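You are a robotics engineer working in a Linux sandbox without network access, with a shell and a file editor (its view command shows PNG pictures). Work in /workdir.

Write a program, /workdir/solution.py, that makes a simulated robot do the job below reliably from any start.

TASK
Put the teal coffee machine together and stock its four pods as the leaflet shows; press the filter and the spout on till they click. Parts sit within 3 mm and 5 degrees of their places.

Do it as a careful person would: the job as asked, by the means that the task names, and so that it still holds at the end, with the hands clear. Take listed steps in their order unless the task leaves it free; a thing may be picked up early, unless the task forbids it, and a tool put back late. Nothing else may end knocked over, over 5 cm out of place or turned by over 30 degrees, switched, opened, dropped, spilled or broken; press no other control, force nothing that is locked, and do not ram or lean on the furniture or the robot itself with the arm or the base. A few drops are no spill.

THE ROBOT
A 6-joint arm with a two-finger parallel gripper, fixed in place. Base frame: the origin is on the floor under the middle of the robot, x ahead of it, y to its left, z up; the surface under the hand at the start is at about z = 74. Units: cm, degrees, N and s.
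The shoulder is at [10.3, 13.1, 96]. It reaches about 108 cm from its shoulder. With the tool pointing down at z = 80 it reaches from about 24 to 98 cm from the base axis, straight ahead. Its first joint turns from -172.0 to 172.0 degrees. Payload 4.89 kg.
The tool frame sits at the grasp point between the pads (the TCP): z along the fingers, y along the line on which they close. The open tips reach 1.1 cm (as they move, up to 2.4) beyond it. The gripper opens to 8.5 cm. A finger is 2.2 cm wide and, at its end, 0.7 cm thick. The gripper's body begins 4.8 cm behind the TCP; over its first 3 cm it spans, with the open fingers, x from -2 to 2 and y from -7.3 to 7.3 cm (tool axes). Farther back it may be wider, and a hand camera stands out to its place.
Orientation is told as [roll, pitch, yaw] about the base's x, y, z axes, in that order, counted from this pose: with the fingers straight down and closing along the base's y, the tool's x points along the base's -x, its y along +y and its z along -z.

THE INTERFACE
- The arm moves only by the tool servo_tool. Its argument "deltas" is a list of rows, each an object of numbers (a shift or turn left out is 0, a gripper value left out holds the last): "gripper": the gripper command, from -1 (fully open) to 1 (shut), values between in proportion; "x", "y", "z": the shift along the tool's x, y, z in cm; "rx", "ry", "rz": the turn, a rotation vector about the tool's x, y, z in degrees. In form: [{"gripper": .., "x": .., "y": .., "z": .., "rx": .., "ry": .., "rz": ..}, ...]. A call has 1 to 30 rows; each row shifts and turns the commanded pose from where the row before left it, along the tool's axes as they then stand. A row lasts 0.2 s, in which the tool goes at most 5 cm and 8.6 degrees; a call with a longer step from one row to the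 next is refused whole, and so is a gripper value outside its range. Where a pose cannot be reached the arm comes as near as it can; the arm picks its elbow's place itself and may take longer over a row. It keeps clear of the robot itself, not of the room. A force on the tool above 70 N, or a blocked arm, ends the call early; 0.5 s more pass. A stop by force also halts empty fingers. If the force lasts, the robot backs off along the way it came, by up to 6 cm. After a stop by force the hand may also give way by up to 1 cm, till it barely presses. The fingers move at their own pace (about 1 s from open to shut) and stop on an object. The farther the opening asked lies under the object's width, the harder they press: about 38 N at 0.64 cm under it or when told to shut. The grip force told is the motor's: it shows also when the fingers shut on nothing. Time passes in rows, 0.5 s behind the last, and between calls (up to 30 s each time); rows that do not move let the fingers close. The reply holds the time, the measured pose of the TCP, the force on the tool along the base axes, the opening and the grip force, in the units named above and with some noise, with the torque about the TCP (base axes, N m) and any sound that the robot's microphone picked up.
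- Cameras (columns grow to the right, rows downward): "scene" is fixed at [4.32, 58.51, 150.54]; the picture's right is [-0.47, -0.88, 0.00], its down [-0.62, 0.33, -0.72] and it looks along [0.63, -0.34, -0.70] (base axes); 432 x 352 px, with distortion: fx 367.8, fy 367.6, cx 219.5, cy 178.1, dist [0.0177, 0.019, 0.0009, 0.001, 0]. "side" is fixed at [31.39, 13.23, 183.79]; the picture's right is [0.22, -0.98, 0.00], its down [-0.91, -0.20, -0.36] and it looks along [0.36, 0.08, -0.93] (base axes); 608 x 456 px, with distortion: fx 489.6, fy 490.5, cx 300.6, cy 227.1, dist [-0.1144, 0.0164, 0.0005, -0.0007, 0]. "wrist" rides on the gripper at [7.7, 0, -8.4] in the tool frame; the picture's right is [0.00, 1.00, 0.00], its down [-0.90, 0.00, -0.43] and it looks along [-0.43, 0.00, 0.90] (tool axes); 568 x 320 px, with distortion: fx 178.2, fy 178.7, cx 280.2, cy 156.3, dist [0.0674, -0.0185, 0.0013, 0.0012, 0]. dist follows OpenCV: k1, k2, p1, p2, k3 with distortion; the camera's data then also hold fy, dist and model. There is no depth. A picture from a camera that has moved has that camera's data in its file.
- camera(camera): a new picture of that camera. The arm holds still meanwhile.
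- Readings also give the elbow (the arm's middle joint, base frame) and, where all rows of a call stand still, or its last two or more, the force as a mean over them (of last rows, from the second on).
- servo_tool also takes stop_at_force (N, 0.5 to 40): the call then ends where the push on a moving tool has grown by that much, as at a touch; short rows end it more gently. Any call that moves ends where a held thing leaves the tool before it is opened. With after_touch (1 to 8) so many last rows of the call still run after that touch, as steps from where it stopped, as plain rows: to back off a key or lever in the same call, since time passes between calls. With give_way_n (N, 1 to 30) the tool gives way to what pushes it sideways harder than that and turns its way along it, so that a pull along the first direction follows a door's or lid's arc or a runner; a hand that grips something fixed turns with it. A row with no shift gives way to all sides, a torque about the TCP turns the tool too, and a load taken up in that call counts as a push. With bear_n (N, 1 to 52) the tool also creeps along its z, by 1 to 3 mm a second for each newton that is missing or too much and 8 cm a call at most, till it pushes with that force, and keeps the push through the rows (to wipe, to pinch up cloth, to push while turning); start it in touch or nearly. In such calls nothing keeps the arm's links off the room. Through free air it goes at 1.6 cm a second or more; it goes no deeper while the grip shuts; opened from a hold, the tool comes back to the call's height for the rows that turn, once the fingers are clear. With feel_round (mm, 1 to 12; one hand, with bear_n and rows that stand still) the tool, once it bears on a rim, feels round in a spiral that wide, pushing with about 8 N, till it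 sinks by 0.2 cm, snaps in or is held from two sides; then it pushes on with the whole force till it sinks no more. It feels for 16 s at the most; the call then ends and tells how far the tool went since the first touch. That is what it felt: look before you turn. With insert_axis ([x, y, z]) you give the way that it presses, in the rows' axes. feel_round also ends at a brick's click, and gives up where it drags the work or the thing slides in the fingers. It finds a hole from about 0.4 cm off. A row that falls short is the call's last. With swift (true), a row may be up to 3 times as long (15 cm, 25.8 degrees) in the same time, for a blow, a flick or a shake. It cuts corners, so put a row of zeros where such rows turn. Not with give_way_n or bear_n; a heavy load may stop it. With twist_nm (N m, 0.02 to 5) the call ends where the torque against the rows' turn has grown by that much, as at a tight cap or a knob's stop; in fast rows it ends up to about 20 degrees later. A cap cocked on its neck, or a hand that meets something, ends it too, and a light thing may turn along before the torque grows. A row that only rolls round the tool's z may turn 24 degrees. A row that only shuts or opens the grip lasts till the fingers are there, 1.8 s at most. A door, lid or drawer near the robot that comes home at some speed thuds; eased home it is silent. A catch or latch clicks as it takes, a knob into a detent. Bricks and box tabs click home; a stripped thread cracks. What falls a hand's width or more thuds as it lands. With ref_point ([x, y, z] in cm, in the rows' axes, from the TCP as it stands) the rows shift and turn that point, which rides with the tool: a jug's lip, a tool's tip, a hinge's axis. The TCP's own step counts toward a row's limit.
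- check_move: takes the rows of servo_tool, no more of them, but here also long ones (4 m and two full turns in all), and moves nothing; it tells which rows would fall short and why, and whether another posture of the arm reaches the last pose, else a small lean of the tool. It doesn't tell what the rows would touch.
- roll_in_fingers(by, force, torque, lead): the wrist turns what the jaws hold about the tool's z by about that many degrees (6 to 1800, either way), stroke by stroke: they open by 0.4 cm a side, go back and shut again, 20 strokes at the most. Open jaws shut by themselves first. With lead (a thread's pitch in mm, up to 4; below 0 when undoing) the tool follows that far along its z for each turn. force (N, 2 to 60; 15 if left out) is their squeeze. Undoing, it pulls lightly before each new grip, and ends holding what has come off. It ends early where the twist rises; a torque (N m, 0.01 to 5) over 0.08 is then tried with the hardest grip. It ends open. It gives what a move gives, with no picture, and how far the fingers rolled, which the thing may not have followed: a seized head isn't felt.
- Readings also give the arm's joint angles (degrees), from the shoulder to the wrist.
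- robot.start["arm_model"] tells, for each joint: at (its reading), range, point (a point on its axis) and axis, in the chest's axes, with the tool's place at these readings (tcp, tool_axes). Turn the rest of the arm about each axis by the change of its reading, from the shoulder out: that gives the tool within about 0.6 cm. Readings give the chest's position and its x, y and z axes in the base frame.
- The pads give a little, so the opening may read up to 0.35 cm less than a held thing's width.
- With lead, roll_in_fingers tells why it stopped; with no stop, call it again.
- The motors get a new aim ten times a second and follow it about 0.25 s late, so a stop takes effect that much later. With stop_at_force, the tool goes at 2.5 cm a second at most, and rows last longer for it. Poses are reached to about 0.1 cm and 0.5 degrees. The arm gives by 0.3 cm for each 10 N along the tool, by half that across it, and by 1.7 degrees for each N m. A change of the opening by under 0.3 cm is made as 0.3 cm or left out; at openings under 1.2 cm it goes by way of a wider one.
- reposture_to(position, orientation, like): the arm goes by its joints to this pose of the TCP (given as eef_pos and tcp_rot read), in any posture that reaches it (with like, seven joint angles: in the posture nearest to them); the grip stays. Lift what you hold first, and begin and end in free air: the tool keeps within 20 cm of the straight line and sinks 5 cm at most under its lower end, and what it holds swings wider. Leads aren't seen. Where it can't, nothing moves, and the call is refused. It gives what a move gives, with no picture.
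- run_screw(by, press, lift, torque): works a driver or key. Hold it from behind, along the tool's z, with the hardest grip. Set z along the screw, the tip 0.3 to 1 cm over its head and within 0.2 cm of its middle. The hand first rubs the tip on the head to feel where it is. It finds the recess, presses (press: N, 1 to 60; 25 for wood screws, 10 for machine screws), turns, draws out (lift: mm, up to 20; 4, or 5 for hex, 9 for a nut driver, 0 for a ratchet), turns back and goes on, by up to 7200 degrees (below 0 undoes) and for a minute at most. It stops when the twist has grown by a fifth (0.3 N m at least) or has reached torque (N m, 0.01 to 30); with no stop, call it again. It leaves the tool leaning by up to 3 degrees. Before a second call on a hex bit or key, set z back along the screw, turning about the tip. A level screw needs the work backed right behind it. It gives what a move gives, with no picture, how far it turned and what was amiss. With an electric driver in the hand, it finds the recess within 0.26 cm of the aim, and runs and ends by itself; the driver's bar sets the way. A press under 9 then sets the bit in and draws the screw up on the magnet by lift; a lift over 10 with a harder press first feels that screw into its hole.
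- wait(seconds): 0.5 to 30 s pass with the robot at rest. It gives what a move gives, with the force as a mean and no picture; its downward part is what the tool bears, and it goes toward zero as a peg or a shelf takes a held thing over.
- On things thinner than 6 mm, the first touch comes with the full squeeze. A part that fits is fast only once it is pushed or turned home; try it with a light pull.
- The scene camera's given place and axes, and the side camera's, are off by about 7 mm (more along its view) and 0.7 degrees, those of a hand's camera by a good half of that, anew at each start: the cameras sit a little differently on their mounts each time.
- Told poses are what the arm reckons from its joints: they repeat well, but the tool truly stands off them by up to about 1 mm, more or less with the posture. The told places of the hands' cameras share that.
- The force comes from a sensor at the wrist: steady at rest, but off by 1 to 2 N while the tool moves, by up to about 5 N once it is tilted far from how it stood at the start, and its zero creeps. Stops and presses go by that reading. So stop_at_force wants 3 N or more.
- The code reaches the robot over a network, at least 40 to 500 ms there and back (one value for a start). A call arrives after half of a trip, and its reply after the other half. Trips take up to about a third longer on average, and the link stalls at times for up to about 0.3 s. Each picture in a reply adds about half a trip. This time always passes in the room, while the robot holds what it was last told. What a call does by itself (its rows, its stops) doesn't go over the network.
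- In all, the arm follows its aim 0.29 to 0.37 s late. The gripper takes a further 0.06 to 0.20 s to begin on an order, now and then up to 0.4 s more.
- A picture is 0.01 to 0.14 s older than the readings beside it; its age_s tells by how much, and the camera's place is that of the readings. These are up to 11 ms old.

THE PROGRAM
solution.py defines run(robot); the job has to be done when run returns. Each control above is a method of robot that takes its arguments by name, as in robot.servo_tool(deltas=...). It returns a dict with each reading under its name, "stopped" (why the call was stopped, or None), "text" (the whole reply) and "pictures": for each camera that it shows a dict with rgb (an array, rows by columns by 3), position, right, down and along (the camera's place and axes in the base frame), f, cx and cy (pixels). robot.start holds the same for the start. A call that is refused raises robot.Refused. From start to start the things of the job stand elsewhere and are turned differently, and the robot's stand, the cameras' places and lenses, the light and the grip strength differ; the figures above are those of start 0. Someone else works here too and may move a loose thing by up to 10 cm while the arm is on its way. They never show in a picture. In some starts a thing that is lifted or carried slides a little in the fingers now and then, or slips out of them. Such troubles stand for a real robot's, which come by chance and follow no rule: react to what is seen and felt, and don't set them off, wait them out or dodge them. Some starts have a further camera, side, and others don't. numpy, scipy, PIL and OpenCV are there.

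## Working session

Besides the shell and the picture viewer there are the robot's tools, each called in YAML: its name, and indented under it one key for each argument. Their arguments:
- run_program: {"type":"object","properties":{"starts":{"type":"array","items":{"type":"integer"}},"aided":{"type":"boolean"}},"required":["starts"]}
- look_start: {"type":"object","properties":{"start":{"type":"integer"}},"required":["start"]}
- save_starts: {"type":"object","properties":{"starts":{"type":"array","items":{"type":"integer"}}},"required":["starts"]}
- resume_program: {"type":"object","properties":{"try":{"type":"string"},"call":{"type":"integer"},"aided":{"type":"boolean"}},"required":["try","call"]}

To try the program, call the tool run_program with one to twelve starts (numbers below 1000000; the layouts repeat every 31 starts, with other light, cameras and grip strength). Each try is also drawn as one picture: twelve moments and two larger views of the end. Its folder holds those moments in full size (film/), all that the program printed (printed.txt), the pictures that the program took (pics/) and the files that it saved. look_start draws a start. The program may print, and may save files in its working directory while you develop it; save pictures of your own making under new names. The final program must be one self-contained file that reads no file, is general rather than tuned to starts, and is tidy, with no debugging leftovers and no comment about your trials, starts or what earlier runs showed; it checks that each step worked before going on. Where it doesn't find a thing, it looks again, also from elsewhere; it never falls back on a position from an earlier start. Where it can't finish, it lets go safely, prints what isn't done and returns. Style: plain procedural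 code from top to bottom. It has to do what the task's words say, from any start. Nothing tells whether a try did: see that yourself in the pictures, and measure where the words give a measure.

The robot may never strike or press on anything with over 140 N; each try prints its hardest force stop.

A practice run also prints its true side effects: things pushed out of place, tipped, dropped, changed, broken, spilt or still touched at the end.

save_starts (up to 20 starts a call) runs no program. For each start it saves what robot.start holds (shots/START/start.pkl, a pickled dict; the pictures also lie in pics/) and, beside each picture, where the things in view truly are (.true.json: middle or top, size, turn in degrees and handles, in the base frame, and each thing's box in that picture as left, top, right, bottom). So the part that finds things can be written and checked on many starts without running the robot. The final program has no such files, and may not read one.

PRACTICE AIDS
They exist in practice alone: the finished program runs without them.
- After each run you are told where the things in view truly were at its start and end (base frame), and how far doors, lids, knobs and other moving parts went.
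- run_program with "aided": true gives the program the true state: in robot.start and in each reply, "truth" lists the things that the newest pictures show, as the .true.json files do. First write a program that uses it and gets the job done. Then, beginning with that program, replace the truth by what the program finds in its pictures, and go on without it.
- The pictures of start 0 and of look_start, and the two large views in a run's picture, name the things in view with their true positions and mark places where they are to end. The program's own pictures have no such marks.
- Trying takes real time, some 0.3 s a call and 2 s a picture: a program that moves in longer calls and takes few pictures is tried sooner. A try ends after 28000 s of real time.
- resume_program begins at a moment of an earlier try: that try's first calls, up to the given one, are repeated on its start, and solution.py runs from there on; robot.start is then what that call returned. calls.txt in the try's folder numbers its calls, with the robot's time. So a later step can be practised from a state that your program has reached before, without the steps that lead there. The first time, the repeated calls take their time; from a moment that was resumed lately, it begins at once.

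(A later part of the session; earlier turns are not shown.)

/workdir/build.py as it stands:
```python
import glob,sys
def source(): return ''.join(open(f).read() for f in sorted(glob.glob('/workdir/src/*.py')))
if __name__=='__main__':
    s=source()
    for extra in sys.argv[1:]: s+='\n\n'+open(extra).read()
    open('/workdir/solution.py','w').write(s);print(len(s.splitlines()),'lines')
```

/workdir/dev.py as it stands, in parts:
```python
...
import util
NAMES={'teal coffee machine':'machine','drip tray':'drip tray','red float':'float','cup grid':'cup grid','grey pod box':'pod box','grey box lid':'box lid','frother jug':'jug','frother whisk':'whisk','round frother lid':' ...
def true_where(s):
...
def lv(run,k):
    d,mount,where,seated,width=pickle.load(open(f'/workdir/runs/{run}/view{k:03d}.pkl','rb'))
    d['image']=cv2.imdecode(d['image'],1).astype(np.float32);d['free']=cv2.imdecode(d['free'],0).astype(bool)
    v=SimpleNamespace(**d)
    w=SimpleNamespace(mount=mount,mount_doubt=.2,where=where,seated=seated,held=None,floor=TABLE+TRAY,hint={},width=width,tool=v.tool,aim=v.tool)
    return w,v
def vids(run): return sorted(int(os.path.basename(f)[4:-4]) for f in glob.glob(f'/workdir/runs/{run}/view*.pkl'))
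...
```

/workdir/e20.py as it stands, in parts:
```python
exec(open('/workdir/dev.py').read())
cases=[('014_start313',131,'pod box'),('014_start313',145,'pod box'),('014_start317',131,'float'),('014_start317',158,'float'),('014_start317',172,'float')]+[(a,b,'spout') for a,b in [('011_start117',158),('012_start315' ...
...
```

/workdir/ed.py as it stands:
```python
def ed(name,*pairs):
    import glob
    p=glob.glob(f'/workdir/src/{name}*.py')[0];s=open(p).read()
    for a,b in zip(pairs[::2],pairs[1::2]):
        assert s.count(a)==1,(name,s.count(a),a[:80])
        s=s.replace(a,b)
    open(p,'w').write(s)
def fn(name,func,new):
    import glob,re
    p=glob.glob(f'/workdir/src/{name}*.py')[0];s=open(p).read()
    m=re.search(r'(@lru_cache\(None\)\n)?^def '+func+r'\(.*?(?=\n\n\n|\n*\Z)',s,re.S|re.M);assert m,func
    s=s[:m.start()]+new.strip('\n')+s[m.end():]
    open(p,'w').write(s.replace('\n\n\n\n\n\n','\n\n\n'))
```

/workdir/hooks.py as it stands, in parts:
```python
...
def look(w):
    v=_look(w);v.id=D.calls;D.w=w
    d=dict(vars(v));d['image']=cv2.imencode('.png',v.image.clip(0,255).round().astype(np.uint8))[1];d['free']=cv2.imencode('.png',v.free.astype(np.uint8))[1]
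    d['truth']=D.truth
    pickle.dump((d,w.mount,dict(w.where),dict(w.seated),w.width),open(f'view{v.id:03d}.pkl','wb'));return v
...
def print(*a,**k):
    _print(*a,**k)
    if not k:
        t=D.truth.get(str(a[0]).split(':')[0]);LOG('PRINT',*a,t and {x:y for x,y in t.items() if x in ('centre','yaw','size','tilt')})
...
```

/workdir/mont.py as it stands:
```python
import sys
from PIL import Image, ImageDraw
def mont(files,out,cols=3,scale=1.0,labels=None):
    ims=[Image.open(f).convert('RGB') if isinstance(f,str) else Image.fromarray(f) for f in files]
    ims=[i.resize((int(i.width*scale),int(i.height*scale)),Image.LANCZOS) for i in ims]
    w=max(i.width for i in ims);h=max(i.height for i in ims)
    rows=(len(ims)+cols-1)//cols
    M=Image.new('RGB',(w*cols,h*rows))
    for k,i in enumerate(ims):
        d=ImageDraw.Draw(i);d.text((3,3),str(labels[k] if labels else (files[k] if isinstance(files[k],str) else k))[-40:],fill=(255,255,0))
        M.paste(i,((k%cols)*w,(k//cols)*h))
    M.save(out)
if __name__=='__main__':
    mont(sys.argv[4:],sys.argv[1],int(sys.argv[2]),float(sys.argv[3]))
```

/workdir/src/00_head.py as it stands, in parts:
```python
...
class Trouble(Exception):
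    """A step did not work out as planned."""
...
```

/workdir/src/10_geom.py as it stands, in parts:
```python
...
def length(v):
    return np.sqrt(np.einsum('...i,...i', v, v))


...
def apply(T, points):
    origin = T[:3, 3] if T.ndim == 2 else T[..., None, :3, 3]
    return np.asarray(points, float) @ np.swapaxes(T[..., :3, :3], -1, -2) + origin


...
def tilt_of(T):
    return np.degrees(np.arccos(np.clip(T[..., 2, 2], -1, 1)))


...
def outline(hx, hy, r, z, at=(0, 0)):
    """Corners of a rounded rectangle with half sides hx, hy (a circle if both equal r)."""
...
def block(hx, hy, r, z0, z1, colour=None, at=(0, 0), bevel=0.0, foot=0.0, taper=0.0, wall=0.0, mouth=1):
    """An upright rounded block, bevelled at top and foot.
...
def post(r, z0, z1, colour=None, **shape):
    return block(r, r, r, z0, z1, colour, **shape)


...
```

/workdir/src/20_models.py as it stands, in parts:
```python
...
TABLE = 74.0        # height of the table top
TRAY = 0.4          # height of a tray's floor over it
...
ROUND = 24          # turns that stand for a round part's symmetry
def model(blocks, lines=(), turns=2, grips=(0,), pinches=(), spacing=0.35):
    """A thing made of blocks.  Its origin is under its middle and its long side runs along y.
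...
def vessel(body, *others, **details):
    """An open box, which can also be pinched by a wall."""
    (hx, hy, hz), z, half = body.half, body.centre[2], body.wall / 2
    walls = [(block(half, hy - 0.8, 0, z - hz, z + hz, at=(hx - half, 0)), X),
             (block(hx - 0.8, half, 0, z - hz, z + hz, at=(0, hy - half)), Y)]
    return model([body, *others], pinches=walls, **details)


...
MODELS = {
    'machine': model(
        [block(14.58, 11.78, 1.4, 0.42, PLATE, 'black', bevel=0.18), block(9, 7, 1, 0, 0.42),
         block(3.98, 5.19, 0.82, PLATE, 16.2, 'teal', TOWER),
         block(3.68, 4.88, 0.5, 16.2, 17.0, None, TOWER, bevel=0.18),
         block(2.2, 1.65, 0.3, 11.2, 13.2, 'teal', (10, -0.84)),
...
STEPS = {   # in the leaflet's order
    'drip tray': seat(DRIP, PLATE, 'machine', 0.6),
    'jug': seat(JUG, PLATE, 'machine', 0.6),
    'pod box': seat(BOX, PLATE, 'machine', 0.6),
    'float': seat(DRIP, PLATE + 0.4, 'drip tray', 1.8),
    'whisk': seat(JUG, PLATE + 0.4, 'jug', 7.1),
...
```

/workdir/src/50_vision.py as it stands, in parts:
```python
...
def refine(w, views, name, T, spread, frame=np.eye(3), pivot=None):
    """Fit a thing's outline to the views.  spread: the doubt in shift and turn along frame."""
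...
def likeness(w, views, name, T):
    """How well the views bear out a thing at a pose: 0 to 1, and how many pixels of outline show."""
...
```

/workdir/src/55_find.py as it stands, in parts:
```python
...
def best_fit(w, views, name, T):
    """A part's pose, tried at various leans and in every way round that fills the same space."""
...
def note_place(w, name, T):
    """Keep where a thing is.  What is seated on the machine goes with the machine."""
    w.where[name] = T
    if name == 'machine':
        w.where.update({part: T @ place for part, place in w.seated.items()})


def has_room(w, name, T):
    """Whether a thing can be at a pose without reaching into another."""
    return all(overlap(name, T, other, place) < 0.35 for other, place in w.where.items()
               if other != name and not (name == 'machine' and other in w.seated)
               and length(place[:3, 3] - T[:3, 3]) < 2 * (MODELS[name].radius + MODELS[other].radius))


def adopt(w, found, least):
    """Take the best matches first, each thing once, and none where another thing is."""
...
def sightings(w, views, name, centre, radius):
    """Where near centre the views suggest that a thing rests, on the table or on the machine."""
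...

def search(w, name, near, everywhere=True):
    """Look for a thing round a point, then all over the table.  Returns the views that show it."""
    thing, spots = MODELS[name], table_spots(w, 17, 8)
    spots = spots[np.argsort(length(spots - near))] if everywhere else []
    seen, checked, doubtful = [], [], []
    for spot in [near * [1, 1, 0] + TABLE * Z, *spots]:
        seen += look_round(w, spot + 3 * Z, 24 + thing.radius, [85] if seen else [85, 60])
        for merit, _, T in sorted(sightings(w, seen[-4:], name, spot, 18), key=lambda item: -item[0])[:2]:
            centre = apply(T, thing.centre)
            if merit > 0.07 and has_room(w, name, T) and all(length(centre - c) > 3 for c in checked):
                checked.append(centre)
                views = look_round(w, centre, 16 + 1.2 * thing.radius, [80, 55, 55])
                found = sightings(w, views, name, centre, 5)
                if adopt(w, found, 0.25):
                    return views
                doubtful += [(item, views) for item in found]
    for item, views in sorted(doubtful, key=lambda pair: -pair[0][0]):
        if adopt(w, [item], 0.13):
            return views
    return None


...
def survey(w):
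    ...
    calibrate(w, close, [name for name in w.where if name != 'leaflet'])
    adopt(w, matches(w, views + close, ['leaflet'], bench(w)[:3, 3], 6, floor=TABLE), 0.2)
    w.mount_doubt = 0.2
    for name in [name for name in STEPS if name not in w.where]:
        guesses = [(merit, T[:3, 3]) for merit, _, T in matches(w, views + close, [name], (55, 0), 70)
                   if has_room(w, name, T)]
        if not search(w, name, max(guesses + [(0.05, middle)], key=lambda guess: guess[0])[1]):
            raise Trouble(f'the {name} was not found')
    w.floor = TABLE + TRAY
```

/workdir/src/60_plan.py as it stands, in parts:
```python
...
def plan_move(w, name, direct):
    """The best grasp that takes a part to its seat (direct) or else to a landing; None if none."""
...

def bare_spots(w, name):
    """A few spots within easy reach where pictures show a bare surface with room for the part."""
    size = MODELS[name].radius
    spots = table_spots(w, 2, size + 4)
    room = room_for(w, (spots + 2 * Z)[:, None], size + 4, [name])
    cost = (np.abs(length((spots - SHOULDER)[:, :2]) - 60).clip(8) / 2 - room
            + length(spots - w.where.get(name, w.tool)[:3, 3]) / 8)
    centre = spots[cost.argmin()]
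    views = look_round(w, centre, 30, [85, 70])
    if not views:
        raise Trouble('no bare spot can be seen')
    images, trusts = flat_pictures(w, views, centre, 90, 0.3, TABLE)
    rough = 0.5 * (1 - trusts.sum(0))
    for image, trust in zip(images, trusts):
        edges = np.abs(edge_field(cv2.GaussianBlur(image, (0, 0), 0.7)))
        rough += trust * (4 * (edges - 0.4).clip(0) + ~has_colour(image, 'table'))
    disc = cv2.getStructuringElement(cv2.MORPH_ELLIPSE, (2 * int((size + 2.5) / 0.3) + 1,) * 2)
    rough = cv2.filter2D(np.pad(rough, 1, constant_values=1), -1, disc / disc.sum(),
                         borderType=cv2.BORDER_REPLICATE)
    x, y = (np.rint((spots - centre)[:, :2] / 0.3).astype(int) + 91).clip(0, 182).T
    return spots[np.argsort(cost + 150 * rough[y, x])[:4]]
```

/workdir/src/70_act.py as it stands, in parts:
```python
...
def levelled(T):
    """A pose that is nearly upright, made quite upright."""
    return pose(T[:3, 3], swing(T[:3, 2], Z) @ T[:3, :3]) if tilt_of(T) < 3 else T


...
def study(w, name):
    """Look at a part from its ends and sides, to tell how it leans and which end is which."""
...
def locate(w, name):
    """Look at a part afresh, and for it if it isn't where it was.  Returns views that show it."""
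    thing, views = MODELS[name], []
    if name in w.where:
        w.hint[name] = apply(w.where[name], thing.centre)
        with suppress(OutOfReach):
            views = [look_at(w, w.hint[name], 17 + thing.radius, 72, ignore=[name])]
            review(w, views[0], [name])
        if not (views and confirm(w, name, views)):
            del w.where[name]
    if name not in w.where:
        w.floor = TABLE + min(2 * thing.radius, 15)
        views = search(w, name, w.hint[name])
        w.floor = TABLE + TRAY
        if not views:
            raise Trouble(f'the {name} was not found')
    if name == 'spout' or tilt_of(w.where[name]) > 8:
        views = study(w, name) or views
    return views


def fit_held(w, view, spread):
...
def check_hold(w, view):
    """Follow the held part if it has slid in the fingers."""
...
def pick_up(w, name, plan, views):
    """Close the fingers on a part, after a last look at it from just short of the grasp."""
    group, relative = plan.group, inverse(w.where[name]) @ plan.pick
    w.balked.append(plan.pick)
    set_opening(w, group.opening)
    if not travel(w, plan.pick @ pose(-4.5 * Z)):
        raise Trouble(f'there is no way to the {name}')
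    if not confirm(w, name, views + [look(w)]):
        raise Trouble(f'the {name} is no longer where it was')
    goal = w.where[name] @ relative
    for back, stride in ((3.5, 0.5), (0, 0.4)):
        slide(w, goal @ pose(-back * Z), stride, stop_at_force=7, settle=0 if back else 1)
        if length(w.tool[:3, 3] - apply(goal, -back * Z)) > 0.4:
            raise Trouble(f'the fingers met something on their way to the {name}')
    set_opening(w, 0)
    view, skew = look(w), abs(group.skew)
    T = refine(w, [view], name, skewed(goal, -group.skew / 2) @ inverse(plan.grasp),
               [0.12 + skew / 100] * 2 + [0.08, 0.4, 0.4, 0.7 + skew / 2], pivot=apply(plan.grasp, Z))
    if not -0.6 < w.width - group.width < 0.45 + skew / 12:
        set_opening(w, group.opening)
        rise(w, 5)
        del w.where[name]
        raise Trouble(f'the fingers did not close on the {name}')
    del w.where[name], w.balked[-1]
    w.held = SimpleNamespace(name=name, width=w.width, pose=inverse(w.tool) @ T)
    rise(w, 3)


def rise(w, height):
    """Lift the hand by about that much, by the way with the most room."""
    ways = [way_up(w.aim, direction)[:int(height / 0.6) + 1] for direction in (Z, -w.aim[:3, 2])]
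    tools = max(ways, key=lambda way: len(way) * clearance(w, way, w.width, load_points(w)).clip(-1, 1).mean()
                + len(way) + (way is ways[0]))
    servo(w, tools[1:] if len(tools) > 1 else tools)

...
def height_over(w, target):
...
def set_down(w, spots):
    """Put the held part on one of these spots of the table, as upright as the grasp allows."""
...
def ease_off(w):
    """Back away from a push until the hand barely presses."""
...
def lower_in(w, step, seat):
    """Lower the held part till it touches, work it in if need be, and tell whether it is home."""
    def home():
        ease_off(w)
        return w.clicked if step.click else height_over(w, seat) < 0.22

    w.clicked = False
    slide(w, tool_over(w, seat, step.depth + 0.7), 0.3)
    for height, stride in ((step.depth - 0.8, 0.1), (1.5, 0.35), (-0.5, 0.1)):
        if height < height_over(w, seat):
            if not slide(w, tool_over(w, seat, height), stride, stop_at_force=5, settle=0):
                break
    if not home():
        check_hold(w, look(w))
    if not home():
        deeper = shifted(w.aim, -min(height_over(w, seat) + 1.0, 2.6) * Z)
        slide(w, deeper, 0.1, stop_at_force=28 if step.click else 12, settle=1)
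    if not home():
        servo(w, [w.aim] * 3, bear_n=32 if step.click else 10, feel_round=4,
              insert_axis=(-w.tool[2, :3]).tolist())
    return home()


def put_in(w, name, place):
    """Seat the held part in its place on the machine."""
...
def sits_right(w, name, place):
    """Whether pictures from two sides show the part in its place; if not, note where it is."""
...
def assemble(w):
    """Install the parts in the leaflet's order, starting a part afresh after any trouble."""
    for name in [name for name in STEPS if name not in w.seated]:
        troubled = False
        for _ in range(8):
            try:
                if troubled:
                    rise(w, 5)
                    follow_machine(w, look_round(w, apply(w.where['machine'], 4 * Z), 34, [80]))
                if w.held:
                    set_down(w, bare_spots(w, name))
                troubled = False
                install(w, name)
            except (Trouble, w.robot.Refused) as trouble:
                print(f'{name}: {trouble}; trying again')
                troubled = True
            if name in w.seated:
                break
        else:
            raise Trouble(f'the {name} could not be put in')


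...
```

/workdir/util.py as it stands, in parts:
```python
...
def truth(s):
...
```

```bash
cd /workdir && export OMP_NUM_THREADS=1 && cat > e26.py <<'E'
exec(open('/workdir/dev.py').read())
import re
def collect(name):
    out=[]
    for f in sorted(glob.glob('runs/01[24]_*/log.txt')):
        run=f.split('/')[1];L=open(f).read().splitlines()
        k=[i for i,l in enumerate(L) if f'===== {name} ' in l]
        if not k: continue
        ids=[int(l[1:l.index(']')]) for l in L[k[0]:k[0]+7] if 'confirm True' in l]
        if len(ids)!=2: continue
        pk=[i for i in vids(run) if i>ids[1]][0]
        try: W=[lv(run,i) for i in ids+[pk]]
        except Exception: continue
        w=W[-1][0]
        if name not in w.where or tilt_of(w.where[name])>4 or name not in W[1][1].truth or name not in W[2][1].truth: continue
        dz=apply(w.where['machine'],[0,0,0])[2]-74
        out.append((w,[v for _,v in W],dz))
    return out
def score(name,data):
    E=[];S=[];P=[]
    for w,V,dz in data:
        T=refine(w,V[:2],name,levelled(w.where[name]),[.1,.1,.15,.2,.2,1])
        t=V[1].truth[name];z=74.4 if t['centre'][2]-MODELS[name].centre[2]>74.2 else 74
        e=T[:3,3]-[*t['centre'][:2],z+dz];E.append(e@V[1].tool[:3,:3]*[1,1,-1]);S.append(likeness(w,V[:2],name,T)[0])
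        T=refine(w,V[2:],name,T,[.12,.12,.08,.4,.4,.7]);e=T[:3,3]-[*V[2].truth[name]['centre'][:2],z+dz];P.append(e@V[2].tool[:3,:3]*[1,1,-1])
    return f'like {np.mean(S):.3f} err {np.mean(E,0)} sd {np.std(E,0)} | closed {np.mean(P,0)} sd {np.std(P,0)}'
if __name__=='__main__':
  name='drip tray';data=collect(name);print(len(data))
  for h,wall,fz,fi,foot,bev in [(2.2,.22,.4,.24,0,0),(2.2,.22,None,.24,0,0),(2.2,.22,.25,.24,0,0),(2.2,.22,.55,.24,0,0),(2.2,.28,.4,.24,0,0),(2.2,.16,.4,.24,0,0),(2.2,.22,.4,.24,.2,0),(2.2,.22,.4,.24,0,.08),(2.2,.22,.4,.35,0,0)]:
    MODELS[name]=vessel(block(2.9,3.8,.45,0,h,'grey',wall=wall,foot=foot,bevel=bev),lines=[] if fz is None else [outline(2.9-fi,3.8-fi,.2,fz)])
    print(h,wall,fz,fi,foot,bev,score(name,data))
E
python3 e26.py
```

```text
15
2.2 0.22 0.4 0.24 0 0 like 0.610 err [-0.04  0.02 -0.14] sd [0.09 0.06 0.07] | closed [-0.1   0.02 -0.13] sd [0.06 0.04 0.05]
2.2 0.22 None 0.24 0 0 like 0.674 err [-0.03  0.02 -0.16] sd [0.1  0.07 0.09] | closed [-0.08  0.03 -0.15] sd [0.1  0.05 0.09]
2.2 0.22 0.25 0.24 0 0 like 0.605 err [-0.04  0.02 -0.11] sd [0.1  0.06 0.08] | closed [-0.08  0.03 -0.08] sd [0.1  0.04 0.06]
2.2 0.22 0.55 0.24 0 0 like 0.602 err [-0.03  0.02 -0.2 ] sd [0.1  0.06 0.06] | closed [-0.08  0.01 -0.24] sd [0.1  0.05 0.07]
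2.2 0.28 0.4 0.24 0 0 like 0.631 err [-0.01  0.02 -0.07] sd [0.06 0.06 0.05] | closed [-0.05  0.03 -0.1 ] sd [0.05 0.04 0.03]
2.2 0.16 0.4 0.24 0 0 like 0.579 err [-0.06  0.01 -0.16] sd [0.12 0.07 0.07] | closed [-0.11  0.03 -0.11] sd [0.07 0.06 0.08]
2.2 0.22 0.4 0.24 0.2 0 like 0.621 err [-0.02  0.02 -0.12] sd [0.06 0.06 0.06] | closed [-0.03  0.03 -0.07] sd [0.04 0.04 0.06]
2.2 0.22 0.4 0.24 0 0.08 like 0.603 err [-0.05  0.02 -0.16] sd [0.08 0.07 0.09] | closed [-0.1   0.02 -0.17] sd [0.09 0.05 0.11]
2.2 0.22 0.4 0.35 0 0 like 0.604 err [-0.07  0.02 -0.12] sd [0.07 0.07 0.06] | closed [-0.1   0.03 -0.06] sd [0.04 0.05 0.04]
```

```bash
cd /workdir && export OMP_NUM_THREADS=1 && cat > e27.py <<'E'
src=open('/workdir/e26.py').read().split("if __name__")[0];exec(src)
def cost(names,data):
    E=[];S=[]
    for name in names:
      for w,V,dz in data[name]:
        t=V[1].truth[name];z=74.4 if t['centre'][2]-ZC[name]>74.2 else 74
        T=refine(w,V[:2],name,levelled(w.where[name]),[.1,.1,.15,.2,.2,1])
        E.append((T[:3,3]-[*t['centre'][:2],z+dz])@V[1].tool[:3,:3]*[1,1,-1]);S.append(likeness(w,V[:2],name,T)[0])
        T=refine(w,V[2:],name,T,[.12,.12,.08,.4,.4,.7]);E.append((T[:3,3]-[*V[2].truth[name]['centre'][:2],z+dz])@V[2].tool[:3,:3]*[1,1,-1]);S.append(likeness(w,V[2:],name,T)[0])
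    E=np.array(E).clip(-.4,.4);return 1.2*np.sqrt((E**2).sum(1).mean())-np.mean(S),f'like {np.mean(S):.3f} bias {E.mean(0)} sd {E.std(0)}'
ZC={n:m.centre[2] for n,m in MODELS.items()}
PODS=['green pod','purple pod','gold pod']
def setpods(r,taper,bevel,top,fr,fh):
    for n in PODS: c=n.split()[0];MODELS[n]=model([post(r,fh,top,c,taper=taper,bevel=bevel),post(fr,0,fh,c)],turns=ROUND)
def S(n,f): return lambda **k:MODELS.__setitem__(n,f(**k))
JOBS={
'drip tray':(['drip tray'],S('drip tray',lambda hx,hy,r,wall,foot,fz,fi:vessel(block(hx,hy,r,0,2.2,'grey',wall=wall,foot=foot),lines=[outline(hx-fi,hy-fi,.2,fz)])),dict(hx=2.9,hy=3.8,r=.45,wall=.28,foot=.15,fz=.35,fi=.28)),
'jug':(['jug'],S('jug',lambda r,h,wall,foot:model([post(r,0,h,'steel',wall=wall,foot=foot)],turns=ROUND)),dict(r=2.9,h=7.5,wall=.28,foot=.1)),
'pod box':(['pod box'],S('pod box',lambda hx,hy,r,wall,foot:vessel(block(hx,hy,r,0,8,'grey',wall=wall,foot=foot))),dict(hx=2.8,hy=4.,r=.45,wall=.25,foot=.1)),
'pods':(PODS,setpods,dict(r=1.5,taper=.3,bevel=.42,top=2.78,fr=1.85,fh=.17)),
'whisk':(['whisk'],S('whisk',lambda r,h,b,r1,h1,r2,b2:model([post(r,0,h,'steel',bevel=b),post(r1,h,h1,'white'),post(r2,h1,6.2,'white',bevel=b2)],turns=ROUND)),dict(r=1.9,h=.65,b=.15,r1=.76,h1=1.7,r2=.65,b2=.2)),
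'round lid':(['round lid'],S('round lid',lambda r,z0,z1,rk,bk:model([post(r,z0,z1,'black'),post(rk,z1,2.4,'black',bevel=bk),post(2.55,0,z0,foot=.2)],turns=ROUND)),dict(r=2.9,z0=.6,z1=.9,rk=.89,bk=.2)),
'tank':(['tank'],S('tank',lambda hx,hy,r,wall,foot:vessel(block(hx,hy,r,0,14,'clear',wall=wall,foot=foot))),dict(hx=2.9,hy=4.7,r=.5,wall=.15,foot=.05)),
}
for job in sys.argv[1:]:
    names,setm,p=JOBS[job];data={n:collect(n) for n in names};print(job,sum(map(len,data.values())),'now',cost(names,data)[1],flush=True)
    setm(**p);best,txt=cost(names,data)
    for step in (.08,.05,.03):
        for k in p:
            for sgn in (1,-1):
                moved=False
                for _ in range(3):
                    q={**p,k:round(p[k]+sgn*step,3)}
                    if q[k]<0.01: break
                    setm(**q);c,t=cost(names,data)
                    if c<best-.002: best,txt,p,moved=c,t,q,True
                    else: break
                if moved: break
    setm(**p);print('   ',p,txt,flush=True)
E
nohup python3 e27.py "drip tray" jug "pod box" pods whisk "round lid" tank > v/fit.txt 2>&1 &
cd /workdir && python3 - <<'E'
from ed import *
ed('55',"""                found = sightings(w, views, name, centre, 5)
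                if adopt(w, found, 0.25):
                    return views
                doubtful += [(item, views) for item in found]
""","""                found = best_sighting(w, views, name, centre)
                if adopt(w, found, 0.25):
                    return views
                doubtful += [(item, views) for item in found]
""","def search(w, name, near",'''def best_sighting(w, views, name, centre):
    """The one match near centre that close views bear out best, in a list; empty if there is none."""
    found = [item for item in sightings(w, views, name, centre, 5) if has_room(w, *item[1:])]
    found = sorted(found, key=lambda item: -item[0])[:1]
    if not found or name not in STEPS:
        return found
    merit, _, T = found[0]
    fitted = best_fit(w, views, name, T)
    gain = (likeness(w, views, name, fitted)[0] + 0.05) / (likeness(w, views, name, T)[0] + 0.05)
    return [(merit * gain, name, fitted)]


def search(w, name, near''')
ed('70',"""    def home():
        ease_off(w)
        return w.clicked if step.click else height_over(w, seat) < 0.22
""","""    def home(within=0.22):
        ease_off(w)
        return w.clicked if step.click else height_over(w, seat) < within
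""","""    if not home():
        check_hold(w, look(w))
    if not home():
        deeper""","""    if not home(0.1):
        check_hold(w, look(w))
        deeper""",
"""                    set_down(w, bare_spots(w, name))
""","""                    set_down(w, bare_spots(w, w.held.name))
""")
fn('70','install','''
def move_aside(w, name):
    """Make room round a part by setting its nearest loose neighbour down elsewhere."""
    def gap(other):
        return length(apply(w.where[other], MODELS[other].centre) - middle) - MODELS[other].radius

    middle = apply(w.where[name], MODELS[name].centre)
    other = min((part for part in STEPS if part in w.where and part not in [name, *w.seated]), key=gap, default=None)
    if other and gap(other) < MODELS[name].radius + 8:
        views = locate(w, other)
        plan = plan_move(w, other, direct=False)
        if plan:
            spots = bare_spots(w, other, shun=middle)
            pick_up(w, other, plan, views)
            set_down(w, spots)


def install(w, name):
    """One go at a part: to its place if a single grasp allows it, else to a stopover."""
    views = locate(w, name)
    plan = plan_move(w, name, direct=True)
    if plan is None or plan.cost > 9 and tilt_of(w.where[name]) > 15:
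        plan = plan_move(w, name, direct=False) or plan
    if plan is None:
        move_aside(w, name)
        raise Trouble(f'no grasp on the {name} can be reached')
    spots = bare_spots(w, name) if plan.place is None else None
    pick_up(w, name, plan, views)
    if plan.place is None:
        return set_down(w, spots)
    put_in(w, name, plan.place)
    if not sits_right(w, name, plan.place):
        raise Trouble(f'the {name} does not sit right')
    w.seated[name] = plan.place
    note_place(w, 'machine', w.where['machine'])
''')
ed('70',"""        views = study(w, name) or views
    return views
""","""        views = study(w, name) or views
    w.floor = np.clip(apply(w.where[name], thing.corners)[:, 2].min(), TABLE, TABLE + TRAY)
    return views
""","""    rise(w, 3)
""","""    w.floor = TABLE + TRAY
    rise(w, 3)
""")
ed('60',"def bare_spots(w, name):","def bare_spots(w, name, shun=None):",
"""    centre = spots[cost.argmin()]
""","""    if shun is not None:
        cost += (size + 16 - length(spots - shun)).clip(0)
    centre = spots[cost.argmin()]
""")
E
python3 build.py hooks.py
```

```text
1777 lines
```

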